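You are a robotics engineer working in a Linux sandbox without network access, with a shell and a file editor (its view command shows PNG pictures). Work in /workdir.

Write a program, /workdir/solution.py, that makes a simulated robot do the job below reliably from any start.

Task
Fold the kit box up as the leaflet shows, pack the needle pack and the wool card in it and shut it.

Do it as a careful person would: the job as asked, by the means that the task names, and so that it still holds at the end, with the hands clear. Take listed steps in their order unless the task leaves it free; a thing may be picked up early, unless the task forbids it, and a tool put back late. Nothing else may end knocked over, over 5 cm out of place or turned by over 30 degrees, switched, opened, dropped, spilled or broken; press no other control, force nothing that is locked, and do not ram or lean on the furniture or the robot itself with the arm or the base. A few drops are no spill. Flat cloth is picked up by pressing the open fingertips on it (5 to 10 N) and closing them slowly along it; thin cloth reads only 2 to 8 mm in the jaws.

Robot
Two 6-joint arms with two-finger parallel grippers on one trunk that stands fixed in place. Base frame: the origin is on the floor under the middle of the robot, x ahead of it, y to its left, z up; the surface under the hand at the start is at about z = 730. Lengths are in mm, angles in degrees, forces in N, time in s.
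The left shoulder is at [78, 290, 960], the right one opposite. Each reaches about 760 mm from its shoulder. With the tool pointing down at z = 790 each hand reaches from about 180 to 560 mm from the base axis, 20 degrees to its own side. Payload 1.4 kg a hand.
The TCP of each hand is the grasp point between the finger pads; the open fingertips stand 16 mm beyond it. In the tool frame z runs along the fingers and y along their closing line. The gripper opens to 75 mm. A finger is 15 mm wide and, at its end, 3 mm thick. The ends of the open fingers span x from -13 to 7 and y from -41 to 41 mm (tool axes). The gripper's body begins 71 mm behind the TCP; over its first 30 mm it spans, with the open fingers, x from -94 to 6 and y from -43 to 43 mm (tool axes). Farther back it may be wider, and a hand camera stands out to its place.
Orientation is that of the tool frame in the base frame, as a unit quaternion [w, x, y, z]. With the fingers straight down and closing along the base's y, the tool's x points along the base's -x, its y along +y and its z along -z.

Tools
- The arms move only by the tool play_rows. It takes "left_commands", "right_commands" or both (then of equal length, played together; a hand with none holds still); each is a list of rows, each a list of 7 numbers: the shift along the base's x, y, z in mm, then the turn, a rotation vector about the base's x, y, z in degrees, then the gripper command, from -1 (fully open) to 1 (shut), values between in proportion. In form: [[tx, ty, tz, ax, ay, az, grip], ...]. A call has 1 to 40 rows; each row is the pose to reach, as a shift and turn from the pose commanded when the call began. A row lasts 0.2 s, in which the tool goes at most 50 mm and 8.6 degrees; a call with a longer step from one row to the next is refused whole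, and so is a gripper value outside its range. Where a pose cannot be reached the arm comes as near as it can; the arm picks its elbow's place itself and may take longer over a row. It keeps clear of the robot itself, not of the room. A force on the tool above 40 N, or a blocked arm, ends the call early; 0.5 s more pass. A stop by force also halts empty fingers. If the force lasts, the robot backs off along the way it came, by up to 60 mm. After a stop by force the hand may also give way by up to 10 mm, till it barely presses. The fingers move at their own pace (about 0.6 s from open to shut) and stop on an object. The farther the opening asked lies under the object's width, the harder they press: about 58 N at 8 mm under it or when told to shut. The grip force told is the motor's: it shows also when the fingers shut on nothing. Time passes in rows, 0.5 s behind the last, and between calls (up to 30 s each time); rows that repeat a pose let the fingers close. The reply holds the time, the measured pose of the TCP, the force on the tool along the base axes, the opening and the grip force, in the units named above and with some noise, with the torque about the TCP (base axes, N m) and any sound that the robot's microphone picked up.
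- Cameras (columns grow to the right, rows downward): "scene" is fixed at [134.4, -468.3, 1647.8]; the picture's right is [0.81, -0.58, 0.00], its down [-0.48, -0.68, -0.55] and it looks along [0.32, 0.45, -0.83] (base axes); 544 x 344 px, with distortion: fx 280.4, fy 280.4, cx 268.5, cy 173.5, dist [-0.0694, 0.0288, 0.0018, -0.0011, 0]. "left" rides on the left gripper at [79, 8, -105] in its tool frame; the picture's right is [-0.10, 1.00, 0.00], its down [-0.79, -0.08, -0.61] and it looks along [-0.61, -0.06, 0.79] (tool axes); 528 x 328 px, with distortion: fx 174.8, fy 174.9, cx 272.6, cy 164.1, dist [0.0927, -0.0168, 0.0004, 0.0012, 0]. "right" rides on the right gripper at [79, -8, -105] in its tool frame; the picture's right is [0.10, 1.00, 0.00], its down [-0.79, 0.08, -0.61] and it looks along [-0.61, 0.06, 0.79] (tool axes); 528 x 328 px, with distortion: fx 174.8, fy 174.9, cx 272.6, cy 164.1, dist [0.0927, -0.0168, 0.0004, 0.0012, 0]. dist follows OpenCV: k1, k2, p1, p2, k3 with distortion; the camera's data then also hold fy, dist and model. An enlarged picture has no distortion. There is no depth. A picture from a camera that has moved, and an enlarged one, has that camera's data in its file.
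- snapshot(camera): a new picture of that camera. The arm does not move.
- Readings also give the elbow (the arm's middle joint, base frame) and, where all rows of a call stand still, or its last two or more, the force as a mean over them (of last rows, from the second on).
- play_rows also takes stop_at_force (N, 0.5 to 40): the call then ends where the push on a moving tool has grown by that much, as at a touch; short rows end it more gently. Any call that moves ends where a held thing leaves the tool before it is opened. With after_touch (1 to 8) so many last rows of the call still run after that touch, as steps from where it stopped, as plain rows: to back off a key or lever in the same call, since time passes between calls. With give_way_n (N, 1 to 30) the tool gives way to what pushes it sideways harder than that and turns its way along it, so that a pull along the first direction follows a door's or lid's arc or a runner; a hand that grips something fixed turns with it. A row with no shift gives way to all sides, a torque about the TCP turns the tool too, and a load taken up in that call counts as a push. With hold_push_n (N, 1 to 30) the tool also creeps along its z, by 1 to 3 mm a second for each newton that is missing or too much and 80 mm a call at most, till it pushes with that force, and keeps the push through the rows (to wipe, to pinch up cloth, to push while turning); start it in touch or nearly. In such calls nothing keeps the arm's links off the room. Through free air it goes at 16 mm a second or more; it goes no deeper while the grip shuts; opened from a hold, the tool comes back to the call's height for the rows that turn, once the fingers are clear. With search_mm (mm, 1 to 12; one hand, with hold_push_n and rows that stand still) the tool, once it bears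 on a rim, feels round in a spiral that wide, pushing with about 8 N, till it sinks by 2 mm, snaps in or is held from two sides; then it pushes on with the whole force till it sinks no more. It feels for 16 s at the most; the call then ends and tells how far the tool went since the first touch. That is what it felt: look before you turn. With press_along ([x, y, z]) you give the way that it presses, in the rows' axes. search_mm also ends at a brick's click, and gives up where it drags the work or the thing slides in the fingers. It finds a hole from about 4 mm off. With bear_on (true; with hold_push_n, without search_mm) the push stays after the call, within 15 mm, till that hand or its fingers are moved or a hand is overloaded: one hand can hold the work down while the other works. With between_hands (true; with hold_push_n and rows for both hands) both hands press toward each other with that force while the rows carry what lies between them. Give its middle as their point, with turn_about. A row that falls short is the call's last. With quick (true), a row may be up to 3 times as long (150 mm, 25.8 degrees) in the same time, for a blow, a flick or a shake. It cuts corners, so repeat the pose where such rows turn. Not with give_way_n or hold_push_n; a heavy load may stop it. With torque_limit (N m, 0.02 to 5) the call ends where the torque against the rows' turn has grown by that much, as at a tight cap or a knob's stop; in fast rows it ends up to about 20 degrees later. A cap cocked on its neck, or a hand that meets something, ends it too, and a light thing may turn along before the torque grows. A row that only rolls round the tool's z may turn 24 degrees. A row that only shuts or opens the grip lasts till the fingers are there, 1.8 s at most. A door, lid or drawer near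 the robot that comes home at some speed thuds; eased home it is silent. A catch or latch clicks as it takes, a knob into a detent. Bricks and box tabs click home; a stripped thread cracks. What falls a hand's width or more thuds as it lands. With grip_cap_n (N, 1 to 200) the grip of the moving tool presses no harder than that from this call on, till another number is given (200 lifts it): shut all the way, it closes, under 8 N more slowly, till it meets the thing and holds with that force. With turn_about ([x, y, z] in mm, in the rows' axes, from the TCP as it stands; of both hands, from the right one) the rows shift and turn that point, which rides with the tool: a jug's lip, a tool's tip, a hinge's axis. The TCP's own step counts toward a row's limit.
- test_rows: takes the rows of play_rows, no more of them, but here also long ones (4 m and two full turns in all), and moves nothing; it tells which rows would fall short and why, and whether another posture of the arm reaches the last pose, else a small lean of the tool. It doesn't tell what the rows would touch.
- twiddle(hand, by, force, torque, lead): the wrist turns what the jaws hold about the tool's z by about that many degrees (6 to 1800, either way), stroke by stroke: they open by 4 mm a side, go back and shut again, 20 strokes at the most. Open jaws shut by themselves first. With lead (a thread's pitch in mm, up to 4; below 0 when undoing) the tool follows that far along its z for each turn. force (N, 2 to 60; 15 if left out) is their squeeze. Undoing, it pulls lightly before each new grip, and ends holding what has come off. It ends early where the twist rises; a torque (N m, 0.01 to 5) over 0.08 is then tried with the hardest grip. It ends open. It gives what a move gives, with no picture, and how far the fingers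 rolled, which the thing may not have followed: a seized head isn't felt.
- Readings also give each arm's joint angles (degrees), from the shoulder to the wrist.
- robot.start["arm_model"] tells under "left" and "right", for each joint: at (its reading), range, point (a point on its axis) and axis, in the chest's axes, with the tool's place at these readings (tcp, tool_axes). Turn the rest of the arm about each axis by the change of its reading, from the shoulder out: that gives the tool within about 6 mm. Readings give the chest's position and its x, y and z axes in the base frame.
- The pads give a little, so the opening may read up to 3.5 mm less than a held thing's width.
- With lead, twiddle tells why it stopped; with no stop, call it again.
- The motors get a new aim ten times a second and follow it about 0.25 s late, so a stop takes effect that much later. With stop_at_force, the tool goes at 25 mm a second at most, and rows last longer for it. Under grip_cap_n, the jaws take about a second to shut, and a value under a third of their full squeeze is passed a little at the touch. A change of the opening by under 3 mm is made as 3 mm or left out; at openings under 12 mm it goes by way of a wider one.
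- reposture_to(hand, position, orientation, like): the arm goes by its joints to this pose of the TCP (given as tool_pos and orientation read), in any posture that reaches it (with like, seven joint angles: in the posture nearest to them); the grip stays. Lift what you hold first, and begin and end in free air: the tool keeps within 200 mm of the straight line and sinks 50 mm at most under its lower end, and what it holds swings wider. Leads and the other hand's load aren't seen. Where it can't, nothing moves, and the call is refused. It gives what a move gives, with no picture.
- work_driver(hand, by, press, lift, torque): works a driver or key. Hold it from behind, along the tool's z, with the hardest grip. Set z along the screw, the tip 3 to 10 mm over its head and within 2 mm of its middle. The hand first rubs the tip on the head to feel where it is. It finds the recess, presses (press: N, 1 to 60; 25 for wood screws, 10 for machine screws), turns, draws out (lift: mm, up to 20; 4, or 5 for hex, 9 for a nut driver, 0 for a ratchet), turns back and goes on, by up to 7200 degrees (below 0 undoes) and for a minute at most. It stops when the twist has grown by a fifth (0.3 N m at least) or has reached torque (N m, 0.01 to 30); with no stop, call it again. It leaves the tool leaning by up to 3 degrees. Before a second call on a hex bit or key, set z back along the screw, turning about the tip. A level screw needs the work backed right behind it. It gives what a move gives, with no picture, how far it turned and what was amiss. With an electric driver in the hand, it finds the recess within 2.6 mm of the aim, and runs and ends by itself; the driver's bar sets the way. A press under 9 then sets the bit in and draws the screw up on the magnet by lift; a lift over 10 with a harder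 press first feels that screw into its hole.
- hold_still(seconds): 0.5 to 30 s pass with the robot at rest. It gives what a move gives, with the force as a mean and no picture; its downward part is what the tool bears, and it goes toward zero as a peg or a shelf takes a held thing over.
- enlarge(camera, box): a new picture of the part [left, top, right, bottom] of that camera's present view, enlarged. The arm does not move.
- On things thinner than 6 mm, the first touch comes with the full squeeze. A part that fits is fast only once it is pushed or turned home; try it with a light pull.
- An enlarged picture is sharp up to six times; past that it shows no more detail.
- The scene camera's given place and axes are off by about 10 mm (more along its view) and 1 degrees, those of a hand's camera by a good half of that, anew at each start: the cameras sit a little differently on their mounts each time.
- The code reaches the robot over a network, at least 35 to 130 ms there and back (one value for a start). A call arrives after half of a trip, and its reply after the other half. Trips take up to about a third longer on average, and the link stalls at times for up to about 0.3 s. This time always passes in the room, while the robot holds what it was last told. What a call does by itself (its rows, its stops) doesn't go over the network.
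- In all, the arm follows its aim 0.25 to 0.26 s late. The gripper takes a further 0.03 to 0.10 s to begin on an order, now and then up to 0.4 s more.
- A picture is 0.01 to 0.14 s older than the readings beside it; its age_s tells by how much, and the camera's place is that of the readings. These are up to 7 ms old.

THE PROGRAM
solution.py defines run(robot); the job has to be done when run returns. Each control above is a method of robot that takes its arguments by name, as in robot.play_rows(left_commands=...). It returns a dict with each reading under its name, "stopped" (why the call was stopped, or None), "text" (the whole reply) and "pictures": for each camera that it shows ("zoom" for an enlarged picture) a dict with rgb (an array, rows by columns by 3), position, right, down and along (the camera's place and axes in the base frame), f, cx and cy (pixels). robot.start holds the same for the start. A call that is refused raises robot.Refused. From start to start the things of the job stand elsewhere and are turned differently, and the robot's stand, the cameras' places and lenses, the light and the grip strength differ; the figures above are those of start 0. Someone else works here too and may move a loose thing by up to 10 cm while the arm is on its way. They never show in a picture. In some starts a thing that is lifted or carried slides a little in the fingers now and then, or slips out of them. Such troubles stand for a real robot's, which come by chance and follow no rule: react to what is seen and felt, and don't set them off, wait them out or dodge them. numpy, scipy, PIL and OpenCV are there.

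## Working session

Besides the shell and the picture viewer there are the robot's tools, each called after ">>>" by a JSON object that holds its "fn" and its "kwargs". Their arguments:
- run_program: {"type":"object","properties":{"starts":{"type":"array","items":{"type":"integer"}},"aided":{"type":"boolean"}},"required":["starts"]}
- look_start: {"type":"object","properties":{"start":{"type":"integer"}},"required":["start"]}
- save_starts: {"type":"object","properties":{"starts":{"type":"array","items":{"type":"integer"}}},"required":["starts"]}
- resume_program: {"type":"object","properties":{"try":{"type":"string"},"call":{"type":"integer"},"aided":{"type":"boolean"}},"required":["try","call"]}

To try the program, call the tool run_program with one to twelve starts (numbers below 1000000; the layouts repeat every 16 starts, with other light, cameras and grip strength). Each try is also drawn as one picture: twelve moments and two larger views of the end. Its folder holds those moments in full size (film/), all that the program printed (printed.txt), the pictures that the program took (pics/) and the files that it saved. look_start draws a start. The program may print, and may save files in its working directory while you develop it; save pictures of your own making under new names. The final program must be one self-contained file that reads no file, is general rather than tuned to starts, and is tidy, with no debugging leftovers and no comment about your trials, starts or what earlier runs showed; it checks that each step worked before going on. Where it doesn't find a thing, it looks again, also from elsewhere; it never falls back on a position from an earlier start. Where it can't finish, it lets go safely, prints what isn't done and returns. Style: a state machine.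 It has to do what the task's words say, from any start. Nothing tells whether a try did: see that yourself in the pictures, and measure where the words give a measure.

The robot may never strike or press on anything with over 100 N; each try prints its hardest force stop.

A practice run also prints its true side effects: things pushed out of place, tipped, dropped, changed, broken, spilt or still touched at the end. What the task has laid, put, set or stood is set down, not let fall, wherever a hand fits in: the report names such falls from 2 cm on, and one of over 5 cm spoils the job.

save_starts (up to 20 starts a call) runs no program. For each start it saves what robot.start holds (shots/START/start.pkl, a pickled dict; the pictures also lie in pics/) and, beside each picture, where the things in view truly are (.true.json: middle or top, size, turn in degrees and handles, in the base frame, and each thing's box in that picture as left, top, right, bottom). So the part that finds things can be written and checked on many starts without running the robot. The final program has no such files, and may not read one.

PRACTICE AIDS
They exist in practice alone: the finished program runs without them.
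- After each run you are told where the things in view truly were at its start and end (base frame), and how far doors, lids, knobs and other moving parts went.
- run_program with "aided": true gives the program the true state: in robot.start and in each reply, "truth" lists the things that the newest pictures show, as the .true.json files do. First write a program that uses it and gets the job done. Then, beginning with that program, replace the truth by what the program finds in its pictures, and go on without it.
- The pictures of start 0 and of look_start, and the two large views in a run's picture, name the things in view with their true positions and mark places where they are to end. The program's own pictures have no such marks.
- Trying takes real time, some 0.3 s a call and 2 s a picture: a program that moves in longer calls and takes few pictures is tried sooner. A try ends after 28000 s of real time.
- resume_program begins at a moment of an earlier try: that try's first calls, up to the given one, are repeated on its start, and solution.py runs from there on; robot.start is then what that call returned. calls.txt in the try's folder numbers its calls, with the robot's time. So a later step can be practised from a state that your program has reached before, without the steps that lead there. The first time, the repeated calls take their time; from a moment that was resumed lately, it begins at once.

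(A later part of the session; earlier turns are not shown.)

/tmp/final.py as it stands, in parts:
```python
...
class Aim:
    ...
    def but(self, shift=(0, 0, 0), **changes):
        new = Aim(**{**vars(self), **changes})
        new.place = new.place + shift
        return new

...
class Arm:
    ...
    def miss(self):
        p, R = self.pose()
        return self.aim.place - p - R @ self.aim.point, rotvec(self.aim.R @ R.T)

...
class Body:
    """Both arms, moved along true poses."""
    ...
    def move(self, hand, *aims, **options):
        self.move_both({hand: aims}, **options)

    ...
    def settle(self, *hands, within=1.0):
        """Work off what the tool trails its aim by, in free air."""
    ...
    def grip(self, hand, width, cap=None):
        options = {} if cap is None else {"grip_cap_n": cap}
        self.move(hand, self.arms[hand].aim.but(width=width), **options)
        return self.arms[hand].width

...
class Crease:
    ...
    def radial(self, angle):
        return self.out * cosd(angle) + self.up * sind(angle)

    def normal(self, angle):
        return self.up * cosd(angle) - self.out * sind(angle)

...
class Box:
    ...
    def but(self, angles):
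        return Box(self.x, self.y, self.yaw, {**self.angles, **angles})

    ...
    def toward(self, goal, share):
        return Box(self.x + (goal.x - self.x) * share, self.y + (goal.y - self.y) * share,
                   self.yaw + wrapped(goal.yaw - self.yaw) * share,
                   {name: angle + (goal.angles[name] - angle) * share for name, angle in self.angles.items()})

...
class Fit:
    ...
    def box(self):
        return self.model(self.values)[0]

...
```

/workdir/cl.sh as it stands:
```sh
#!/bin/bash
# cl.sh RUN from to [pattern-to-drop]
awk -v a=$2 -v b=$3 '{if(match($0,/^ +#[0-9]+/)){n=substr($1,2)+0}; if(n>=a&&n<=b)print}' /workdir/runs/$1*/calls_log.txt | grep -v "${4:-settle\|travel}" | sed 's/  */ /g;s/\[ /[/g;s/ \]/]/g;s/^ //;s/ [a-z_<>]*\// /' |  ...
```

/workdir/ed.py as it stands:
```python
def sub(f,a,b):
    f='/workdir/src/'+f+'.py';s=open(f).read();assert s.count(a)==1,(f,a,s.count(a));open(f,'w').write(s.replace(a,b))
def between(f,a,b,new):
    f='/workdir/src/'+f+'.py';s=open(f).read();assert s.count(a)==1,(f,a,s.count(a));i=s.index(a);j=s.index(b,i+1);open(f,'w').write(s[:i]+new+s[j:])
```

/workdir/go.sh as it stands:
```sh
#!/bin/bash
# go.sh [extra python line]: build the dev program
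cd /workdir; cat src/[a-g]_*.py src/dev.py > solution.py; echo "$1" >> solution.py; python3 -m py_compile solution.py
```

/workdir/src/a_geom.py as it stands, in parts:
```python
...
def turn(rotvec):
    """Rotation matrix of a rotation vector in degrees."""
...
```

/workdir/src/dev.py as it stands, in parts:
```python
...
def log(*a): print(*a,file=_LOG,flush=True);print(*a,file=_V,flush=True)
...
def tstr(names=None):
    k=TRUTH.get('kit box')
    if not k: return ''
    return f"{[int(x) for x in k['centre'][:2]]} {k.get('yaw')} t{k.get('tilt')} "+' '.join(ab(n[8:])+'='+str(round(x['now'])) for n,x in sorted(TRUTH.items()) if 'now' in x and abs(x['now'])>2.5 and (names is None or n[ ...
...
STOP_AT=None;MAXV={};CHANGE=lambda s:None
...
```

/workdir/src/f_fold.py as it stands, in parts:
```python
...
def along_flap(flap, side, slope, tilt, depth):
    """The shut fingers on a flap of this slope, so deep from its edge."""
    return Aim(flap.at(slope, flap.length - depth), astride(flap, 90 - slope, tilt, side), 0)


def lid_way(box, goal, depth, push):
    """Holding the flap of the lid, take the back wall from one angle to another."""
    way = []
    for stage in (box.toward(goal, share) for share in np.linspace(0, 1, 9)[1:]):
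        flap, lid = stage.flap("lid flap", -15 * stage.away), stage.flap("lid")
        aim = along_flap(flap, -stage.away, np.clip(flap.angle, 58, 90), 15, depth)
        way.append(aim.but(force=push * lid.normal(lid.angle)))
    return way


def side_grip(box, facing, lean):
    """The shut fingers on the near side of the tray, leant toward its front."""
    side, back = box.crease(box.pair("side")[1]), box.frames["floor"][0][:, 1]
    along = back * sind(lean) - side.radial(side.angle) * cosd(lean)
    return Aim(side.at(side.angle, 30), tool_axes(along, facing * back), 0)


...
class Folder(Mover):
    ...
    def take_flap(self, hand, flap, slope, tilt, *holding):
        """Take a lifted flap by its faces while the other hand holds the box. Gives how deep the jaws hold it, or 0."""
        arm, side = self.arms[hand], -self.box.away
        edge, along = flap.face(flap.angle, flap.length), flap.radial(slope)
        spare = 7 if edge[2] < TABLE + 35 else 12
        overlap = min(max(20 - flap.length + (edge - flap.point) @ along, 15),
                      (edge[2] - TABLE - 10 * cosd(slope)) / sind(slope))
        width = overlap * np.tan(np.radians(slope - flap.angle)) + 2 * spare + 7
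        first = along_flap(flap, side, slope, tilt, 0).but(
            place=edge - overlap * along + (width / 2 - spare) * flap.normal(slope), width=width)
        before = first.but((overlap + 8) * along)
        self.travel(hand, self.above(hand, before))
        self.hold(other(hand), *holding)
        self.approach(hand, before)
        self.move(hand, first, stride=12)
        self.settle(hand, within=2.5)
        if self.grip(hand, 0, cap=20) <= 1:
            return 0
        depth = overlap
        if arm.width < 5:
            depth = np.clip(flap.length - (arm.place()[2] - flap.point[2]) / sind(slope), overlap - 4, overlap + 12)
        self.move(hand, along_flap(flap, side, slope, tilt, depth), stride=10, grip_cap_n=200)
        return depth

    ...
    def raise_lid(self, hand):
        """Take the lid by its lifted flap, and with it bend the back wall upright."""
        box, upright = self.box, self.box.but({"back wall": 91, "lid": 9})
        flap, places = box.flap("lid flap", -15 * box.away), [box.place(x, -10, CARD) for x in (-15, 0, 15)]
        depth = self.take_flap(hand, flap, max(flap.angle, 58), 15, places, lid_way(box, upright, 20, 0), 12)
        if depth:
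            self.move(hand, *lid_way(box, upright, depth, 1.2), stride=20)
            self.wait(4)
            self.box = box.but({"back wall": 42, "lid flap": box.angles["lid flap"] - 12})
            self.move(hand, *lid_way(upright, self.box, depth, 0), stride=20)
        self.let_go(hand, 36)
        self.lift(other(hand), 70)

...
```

>>> {"fn": "resume_program", "kwargs": {"try": "101_start109", "call": 690, "aided": true}}

```text
start 109: the program ran to its end; ended at 1437 s after 38 calls; force stops 0; side effects: none; picture: runs/102_start109/film.png
truly, at the start (base frame, mm): kit box middle [437.0, -40.0, 731.0], turned -7.0 degrees; needle pack middle [436.0, -327.0, 740.0], turned -57.0 degrees; kit box inside top [438.0, -38.0, 733.0], turned -7.0 degrees; wool card middle [612.0, 381.0, 739.0], turned -78.0 degrees; kit box left front ear middle [314.0, -129.0, 731.0], turned to -0.0 degrees (shut 90.0, open 0.0); kit box left side middle [326.0, -27.0, 731.0], turned to -0.0 degrees (shut 90.0, open 0.0); kit box front wall middle [426.0, -141.0, 731.0], turned to -0.0 degrees (shut 90.0, open 0.0); kit box wall top middle [422.0, -170.0, 731.0], turned to -0.0 degrees (shut 90.0, open 0.0); kit box inner wall middle [419.0, -198.0, 731.0], turned to -0.0 degrees (shut 90.0, open 0.0); kit box left back ear middle [338.0, 74.0, 731.0], turned to 0.0 degrees (shut 90.0, open 0.0); kit box right front ear middle [537.0, -154.0, 731.0], turned to -0.0 degrees (shut 90.0, open 0.0); kit box back wall middle [449.0, 62.0, 731.0], turned to -0.0 degrees (shut 90.0, open 0.0); kit box right side middle [549.0, -53.0, 731.0], turned to -0.0 degrees (shut 90.0, open 0.0); kit box lid flap middle [471.0, 250.0, 731.0], turned to 0.0 degrees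 (shut 90.0, open 0.0); kit box right back ear middle [560.0, 48.0, 731.0], turned to 0.0 degrees (shut 90.0, open 0.0); kit box left lid wing middle [360.0, 173.0, 731.0], turned to 0.0 degrees (shut 90.0, open 0.0)
truly, at the end (base frame, mm): kit box middle [401.0, -35.0, 731.0], turned 3.0 degrees; needle pack middle [436.0, -327.0, 740.0], turned -57.0 degrees; wool card middle [612.0, 381.0, 739.0], turned -78.0 degrees; kit box lid flap middle [389.0, 204.0, 872.0], turned to 8.4 degrees (shut 90.0, open 0.0); kit box lid middle [393.0, 136.0, 810.0], turned to 0.1 degrees (shut 90.0, open 0.0); kit box left lid wing middle [291.0, 133.0, 813.0], turned to 0.5 degrees (shut 90.0, open 0.0); kit box right lid wing middle [494.0, 143.0, 813.0], turned to 0.4 degrees (shut 90.0, open 0.0); kit box back wall middle [396.0, 62.0, 748.0], turned to 39.9 degrees (shut 90.0, open 0.0); kit box left side middle [315.0, -39.0, 757.0], turned to 89.9 degrees (shut 90.0, open 0.0); kit box right side middle [488.0, -30.0, 757.0], turned to 89.3 degrees (shut 90.0, open 0.0); kit box wall top middle [405.0, -108.0, 782.0], turned to 91.4 degrees (shut 90.0, open 0.0); kit box inner wall middle [405.0, -104.0, 757.0], turned to 87.8 degrees (shut 90.0, open 0.0); kit box left front ear middle [348.0, -111.0, 757.0], turned to 89.6 degrees (shut 90.0, open 0.0); thread reel middle [527.0, -590.0, 751.0], turned -90.0 degrees; box leaflet middle [708.0, 45.0, 863.0], turned -102.0 degrees
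truly, parts that move: kit box left front ear turns from 90 (shut) to 0 (open) degrees: -0 at the start, -49.4 to 156.9 on the way, 89.6 at the end; kit box left side turns from 90 (shut) to 0 (open) degrees: -0 at the start, -0 to 155.1 on the way, 89.9 at the end; kit box front wall turns from 90 (shut) to 0 (open) degrees: -0 at the start, -1.2 to 90.5 on the way, 89.4 at the end; kit box wall top turns from 90 (shut) to 0 (open) degrees: -0 at the start, -1.4 to 97.9 on the way, 91.4 at the end; kit box inner wall turns from 90 (shut) to 0 (open) degrees: -0 at the start, -0 to 110.7 on the way, 87.8 at the end; kit box left back ear turns from 90 (shut) to 0 (open) degrees: 0 at the start, -49.7 to 160.9 on the way, 93.6 at the end; kit box right front ear turns from 90 (shut) to 0 (open) degrees: -0 at the start, -35.8 to 155.8 on the way, 89.6 at the end; kit box back wall turns from 90 (shut) to 0 (open) degrees: -0 at the start, -1.9 to 90 on the way, 39.9 at the end
```

```bash
cd /workdir; cut -c1-150 runs/102_start109/log.txt | sed 's/  */ /g'; ./cl.sh 102_start109 697 704 xx | sed 's/ r\[.*|/ |/'
```

```text
resumed /workdir/runs/101_start109/st_1371.8.pkl
== back_wall #690 t=1371.8 real=478 [401, -34] 3.0 t0 iw=88 lbe=94 lfe=90 ls=90 lf=25 rbe=92 rs=89 wt=92
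 step [ 0.8 0.2 -1. ] [ 0.3 -0.7 0.1] 2.5 [401, -34] 3.0 t0 bw=7 lbe=94 l=7 lf=44 rbe=92
 step [ 1. -0.3 1.7] [-0.2 -0.7 0.1] 2.5 [401, -34] 3.0 t0 bw=14 lbe=94 l=12 lf=32 rbe=92
 step [ 0.7 -0.6 1.2] [ 0. -0.4 -0.2] 2.5 [401, -34] 3.0 t0 bw=26 lbe=94 l=13 lf=25 rbe=92
 step [ 0.4 -0. 0.8] [ 0.3 -0.6 -0.1] 2.5 [401, -34] 3.0 t0 bw=38 lbe=94 l=13 lf=24 rbe=92
 step [ 0.2 -1.5 1. ] [-0. -0.6 -0.2] 2.5 [401, -34] 3.0 t0 bw=50 lbe=94 l=13 lf=26 rbe=92
 step [-0.1 -2.8 -0. ] [-0.3 -0.4 -0.2] 2.5 [401, -34] 3.0 t0 bw=63 lbe=94 l=12 lf=16 rbe=92
 step [ 0. -3.8 -1.4] [-0.4 -0.2 -0.3] 2.5 [401, -35] 3.0 t0 bw=75 lbe=94 l=10 lf=5 rbe=92
 step [-0.5 -1.3 -3.1] [ 0.1 0.1 -0.3] 2.5 [401, -35] 3.0 t0 bw=89 lbe=94 l=10 lf=-8 rbe=92
 step [-0.5 -0.7 -3.1] [-0.1 0.1 -0.3] 2.5 [401, -35] 3.0 t0 bw=84 lbe=94 l=7 rbe=92
 step [-0.2 -1.1 -2.4] [-0.2 0.1 -0.3] 2.5 [401, -35] 3.0 t0 bw=78 lbe=94 l=7 lf=6 rbe=92
 step [ 0. -0.1 -2. ] [-0.1 0.2 -0.3] 2.5 [401, -35] 3.0 t0 bw=71 lbe=94 l=6 lf=13 rbe=92
 step [ 0.1 0.7 -1.9] [-0. 0.1 -0.3] 2.5 [401, -35] 3.0 t0 bw=65 lbe=94 l=6 lf=19 rbe=92
 step [ 0.3 -0.3 -1.5] [-0.3 -0.3 -0.3] 2.5 [401, -35] 3.0 t0 bw=59 lbe=94 l=4 lf=19 rbe=92
 step [ 0.4 -0.3 -1.3] [-0.5 -0.4 -0.1] 2.5 [401, -35] 3.0 t0 bw=53 lbe=94 l=3 lf=17 rbe=92
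 step [ 0.8 -0.1 -1.5] [-0.3 -0.6 0. ] 2.5 [401, -35] 3.0 t0 bw=47 lbe=94 lf=16 rbe=92
 step [ 1.2 -0.7 -0.4] [-0.3 -0.7 0.1] 2.5 [401, -35] 3.0 t0 bw=40 lbe=94 lf=16 rbe=92
 raise_lid #690-722
 see l (399,-35,2) err[-1.7 -0.5 -0.9] bw=42/40 lf=10/8 l=-3/0 q0.88/384/2
END back_wall #728 t=1436.8 real=509 [401, -35] 3.0 t0 bw=40 fw=89 iw=88 lbe=94 lfe=90 ls=90 lf=8 rbe=92 rfe=90 rs=89 wt=91 ([612.0, 381.0, 739.0], -7
#697 settle:423 l[-15.5 306.3 55.8] m[0.5 -0.1 0.5] w30.1 g0 F1 L5 | [401, -34] 3.0 t0 lf=25 wt=92
#698 mv:2264 l[-15.6 306.3 55.7] m[0.6 -0.1 0.6] w30.1 g0 F2 L5 | [401, -34] 3.0 t0 lf=25 wt=92
#699 mv:2264 l[-15.8 306.4 29.4] m[0.8 -0.2 0.2] w30.1 g0 F2 L6 | [401, -34] 3.0 t0 lf=25 wt=92
#700 mv:2264 l[-16. 296. 11.] m[1. -2. -0.9] w30.1 g0 F8 L8 | [401, -34] 3.0 t0 lf=25 wt=92
#701 mv:2264 l[-16.7 285.1 19.1] m[1.7 8.9 -9.] w3.1 g22 F8 L16 | [401, -34] 3.0 t0 lf=51 wt=92
#702 mv:2264 l[-16.3 282.2 22.1] m[1.3 -0.7 -3.] w2.5 g19 F4 L2 | [401, -34] 3.0 t0 lf=56 wt=92
#703 mv:2263 l[-15.8 276.9 61.] m[0.8 0.2 -1.] w2.5 g18 F2 L10 | [401, -34] 3.0 t0 bw=7 l=7 lf=44 wt=92
step [0.8 0.2 -1.] [0.3 -0.7 0.1] 2.5 [401, -34] 3.0 t0 bw=7 lbe=94 l=7 lf=44 rbe=92
#704 mv:2263 l[-16. 264.4 97.5] m[1. -0.3 1.7] w2.5 g19 F1 L12 | [401, -34] 3.0 t0 bw=14 l=12 lf=32 wt=92
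step [1. -0.3 1.7] [-0.2 -0.7 0.1] 2.5 [401, -34] 3.0 t0 bw=14 lbe=94 l=12 lf=32 rbe=92
```

```bash
cd /workdir; python3 - <<'E'
from ed import *
between('f_fold','def lid_way','def side_grip','''def lid_way(box, goal, depth, push, pull):
    """Holding the flap of the lid, take the back wall from one angle to another. The pull keeps the lid straight."""
    way = []
    for stage in (box.toward(goal, share) for share in np.linspace(0, 1, 9)[1:]):
        flap, lid = stage.flap("lid flap", -15 * stage.away), stage.flap("lid")
        aim = along_flap(flap, -stage.away, np.clip(flap.angle, 58, 90), 15, depth)
        way.append(aim.but(force=push * lid.normal(lid.angle) + pull * lid.radial(lid.angle)))
    return way


''')
sub('f_fold','lid_way(box, upright, 20, 0), 12)','lid_way(box, upright, 20, 0, 0), 12)')
sub('f_fold','lid_way(box, upright, depth, 1.2), stride=20)','lid_way(box, upright, depth, 1.2, 4), stride=20)')
sub('f_fold','lid_way(upright, self.box, depth, 0), stride=20)','lid_way(upright, self.box, depth, 0, 2), stride=20)')
sub('f_fold','''        self.settle(hand, within=2.5)
''','''        self.settle(hand, within=4)
''')
sub('f_fold','''        self.move(hand, along_flap(flap, side, slope, tilt, depth), stride=10, grip_cap_n=200)
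''','''        self.move(hand, along_flap(flap, side, slope, tilt, depth), stride=10, grip_cap_n=40)
        self.grip(hand, 0, cap=200)
''')
E
cat > fine.txt <<'E'
_m=Body.move
def mv(s,h,*aims,**o):
    if s.state=='back_wall' and o.get('stride')==20:
        for a in aims[1::2]:
            _m(s,h,aims[aims.index(a)-1],a,**o);A=s.arms[h];B=turn(Z*s.box.yaw);log('   step',A.miss()[0]@B,round(A.width,1),round(s.last[h+'_gripper_force']),tstr(['back wall','lid','lid flap']))
    else: _m(s,h,*aims,**o)
Body.move=mv
MAXV={'back_wall':1};STOP_AT='rock_over'
_lw=lid_way;OFF=0
def lid_way(b,g,d,*a): return _lw(b,g,d+OFF,*a)
E
./go.sh "$(cat fine.txt)
OFF=7"
```

```text
(no output)
```

>>> {"fn": "resume_program", "kwargs": {"try": "101_start109", "call": 690, "aided": true}}

```text
start 109: the program ran to its end; ended at 1432 s after 31 calls; force stops 0; side effects: none; picture: runs/103_start109/film.png
truly, at the start (base frame, mm): kit box middle [437.0, -40.0, 731.0], turned -7.0 degrees; needle pack middle [436.0, -327.0, 740.0], turned -57.0 degrees; kit box inside top [438.0, -38.0, 733.0], turned -7.0 degrees; wool card middle [612.0, 381.0, 739.0], turned -78.0 degrees; kit box left front ear middle [314.0, -129.0, 731.0], turned to -0.0 degrees (shut 90.0, open 0.0); kit box left side middle [326.0, -27.0, 731.0], turned to -0.0 degrees (shut 90.0, open 0.0); kit box front wall middle [426.0, -141.0, 731.0], turned to -0.0 degrees (shut 90.0, open 0.0); kit box wall top middle [422.0, -170.0, 731.0], turned to -0.0 degrees (shut 90.0, open 0.0); kit box inner wall middle [419.0, -198.0, 731.0], turned to -0.0 degrees (shut 90.0, open 0.0); kit box left back ear middle [338.0, 74.0, 731.0], turned to 0.0 degrees (shut 90.0, open 0.0); kit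 box right front ear middle [537.0, -154.0, 731.0], turned to -0.0 degrees (shut 90.0, open 0.0); kit box back wall middle [449.0, 62.0, 731.0], turned to -0.0 degrees (shut 90.0, open 0.0); kit box right side middle [549.0, -53.0, 731.0], turned to -0.0 degrees (shut 90.0, open 0.0); kit box lid flap middle [471.0, 250.0, 731.0], turned to 0.0 degrees (shut 90.0, open 0.0); kit box right back ear middle [560.0, 48.0, 731.0], turned to 0.0 degrees (shut 90.0, open 0.0); kit box left lid wing middle [360.0, 173.0, 731.0], turned to 0.0 degrees (shut 90.0, open 0.0)
truly, at the end (base frame, mm): kit box middle [401.0, -34.0, 731.0], turned 3.0 degrees; needle pack middle [436.0, -327.0, 740.0], turned -57.0 degrees; wool card middle [612.0, 381.0, 739.0], turned -78.0 degrees; kit box lid flap middle [389.0, 205.0, 873.0], turned to 6.4 degrees (shut 90.0, open 0.0); kit box lid middle [392.0, 136.0, 811.0], turned to 0.1 degrees (shut 90.0, open 0.0); kit box left lid wing middle [291.0, 133.0, 813.0], turned to 0.5 degrees (shut 90.0, open 0.0); kit box right lid wing middle [494.0, 143.0, 813.0], turned to 0.4 degrees (shut 90.0, open 0.0); kit box back wall middle [396.0, 62.0, 748.0], turned to 40.4 degrees (shut 90.0, open 0.0); kit box left side middle [314.0, -38.0, 757.0], turned to 89.9 degrees (shut 90.0, open 0.0); kit box right side middle [487.0, -30.0, 757.0], turned to 89.3 degrees (shut 90.0, open 0.0); kit box wall top middle [404.0, -107.0, 782.0], turned to 91.5 degrees (shut 90.0, open 0.0); kit box inner wall middle [404.0, -103.0, 757.0], turned to 87.7 degrees (shut 90.0, open 0.0); kit box left front ear middle [347.0, -110.0, 757.0], turned to 89.6 degrees (shut 90.0, open 0.0); thread reel middle [527.0, -590.0, 751.0], turned -90.0 degrees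; box leaflet middle [708.0, 45.0, 863.0], turned -102.0 degrees
truly, parts that move: kit box left front ear turns from 90 (shut) to 0 (open) degrees: -0 at the start, -0 to 89.6 on the way, 89.6 at the end; kit box left side turns from 90 (shut) to 0 (open) degrees: -0 at the start, -0 to 90 on the way, 89.9 at the end; kit box front wall turns from 90 (shut) to 0 (open) degrees: -0 at the start, -0 to 89.4 on the way, 89.4 at the end; kit box wall top turns from 90 (shut) to 0 (open) degrees: -0 at the start, -0 to 91.5 on the way, 91.5 at the end; kit box inner wall turns from 90 (shut) to 0 (open) degrees: -0 at the start, -0 to 87.7 on the way, 87.7 at the end; kit box left back ear turns from 90 (shut) to 0 (open) degrees: 0 at the start, 0 to 93.7 on the way, 93.6 at the end; kit box right front ear turns from 90 (shut) to 0 (open) degrees: -0 at the start, -0 to -0 on the way, -0 at the end; kit box back wall turns from 90 (shut) to 0 (open) degrees: -0 at the start, -0 to 90.6 on the way, 40.4 at the end
```

```bash
cd /workdir; cut -c1-150 runs/103_start109/log.txt | sed 's/  */ /g' | tail -n +3; ./cl.sh 103_start109 698 703 xx | sed 's/ r\[.*|/ |/'
```

```text
 step [ 0.2 -3.2 -0.4] 2.1 44 [401, -34] 3.0 t0 bw=15 l=11 lf=32
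 step [ 0.4 -3. -1.3] 2.1 44 [401, -34] 3.0 t0 bw=40 l=11 lf=25
 step [ 1.4 -2.5 -2.8] 2.1 43 [401, -34] 3.0 t0 bw=65 l=9 lf=15
 step [ 0.6 0.5 -4.9] 2.1 44 [401, -34] 3.0 t0 bw=91 l=9 lf=-10
 step [ 1.1 -0.4 -4.2] 2.1 43 [401, -34] 3.0 t0 bw=78 l=6 lf=5
 step [ 1.3 -0. -3.6] 2.1 44 [401, -34] 3.0 t0 bw=65 l=6 lf=19
 step [ 1. -0.6 -3.4] 2.1 44 [401, -34] 3.0 t0 bw=53 l=3 lf=17
 step [ 1. -1.8 -2.7] 2.1 44 [401, -34] 3.0 t0 bw=41 lf=16
 raise_lid #690-715
 see l (399,-35,2) err[-2.2 -0.9 -1.1] bw=42/40 lf=8/6 l=-3/0 q0.87/385/2
END back_wall #721 t=1431.8 real=26 [401, -34] 3.0 t0 bw=40 fw=89 iw=88 lbe=94 lfe=90 ls=90 lf=6 rbe=92 rs=89 wt=92 ([612.0, 381.0, 739.0], -78.0) ([4
#698 mv:2265 l[-16.7 306.2 55.2] m[1.7 0.1 1.] w30.1 g0 F1 L4 | [401, -34] 3.0 t0 lf=25 wt=92
#699 mv:2265 l[-15.8 306.3 29.2] m[0.8 -0.1 0.4] w30.1 g0 F1 L5 | [401, -34] 3.0 t0 lf=25 wt=92
#700 mv:2265 l[-15.4 296.1 11.3] m[0.4 -2.1 -1.2] w30.1 g0 F6 L8 | [401, -34] 3.0 t0 lf=25 wt=92
#701 mv:2265 l[-16.7 293.8 11.2] m[1.7 0.2 -1.2] w11.5 g13 F8 L7 | [401, -34] 3.0 t0 lf=28 wt=92
#702 mv:2265 l[-16.2 282.8 25.5] m[1.2 2. -1.1] w2.2 g44 F1 L3 | [401, -34] 3.0 t0 lf=55 wt=92
#703 mv:2265 l[-16.3 282.8 25.5] m[1.3 2. -1.1] w2.2 g44 F1 L3 | [401, -34] 3.0 t0 lf=55 wt=92
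```

```bash
cd /workdir; ls; wc -l src/*.py; cat go.sh mk.sh
```

```text
__pycache__
cal.pkl
cal2.pkl
cl.sh
dev
ed.py
fine.txt
geo.py
go.sh
last.sh
lg.sh
lk.sh
log.txt
mk.sh
mock.py
mont.py
old
pics
rs.sh
runs
shots
sm.py
solution.py
src
src_v1
src_v2
src_v3
start0
t.py
t10.py
t11.py
t12.py
t13.py
t14.py
t15.py
t16.py
t2.py
t20.py
t21.py
t22.py
t23.py
t24.py
t25.py
t26.py
t27.py
t28.py
t29.py
t3.py
t30.py
t31.py
t32.py
t33.py
t34.py
t35.py
t36.py
t37.py
t38.py
t39.py
t4.py
t40.py
t41.py
t42.py
t43.py
t44.py
t45.py
t5.py
t6.py
t7.py
t8.py
t9.py
v
   198 src/a_geom.py
   233 src/b_arm.py
   181 src/c_box.py
   378 src/d_see.py
   118 src/dev.py
   191 src/e_move.py
   495 src/f_fold.py
   465 src/g_job.py
  2259 total
#!/bin/bash
# go.sh [extra python line]: build the dev program
cd /workdir; cat src/[a-g]_*.py src/dev.py > solution.py; echo "$1" >> solution.py; python3 -m py_compile solution.py
#!/bin/bash
cd /workdir; ./go.sh; export OMP_NUM_THREADS=1 OPENBLAS_NUM_THREADS=1
echo "$@" | tr ' ' '\n' | xargs -P2 -I{} sh -c 'python3 mock.py {} > /tmp/o{} 2>&1'
for n in "$@"; do echo "--- $n $(tail -n 2 /tmp/o$n | tr '\n' ' ' | cut -c1-150) $(grep 'slide to\|shove' /tmp/mk$n/log.txt | sed 's/.*slide to //;s/array//' | tr -d '\n')"; grep "!!\|TROUBLE" /tmp/mk$n/log.txt | cut -c1-170 | awk '!s[$0]++' | head -${MAXL:-8}; done
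```

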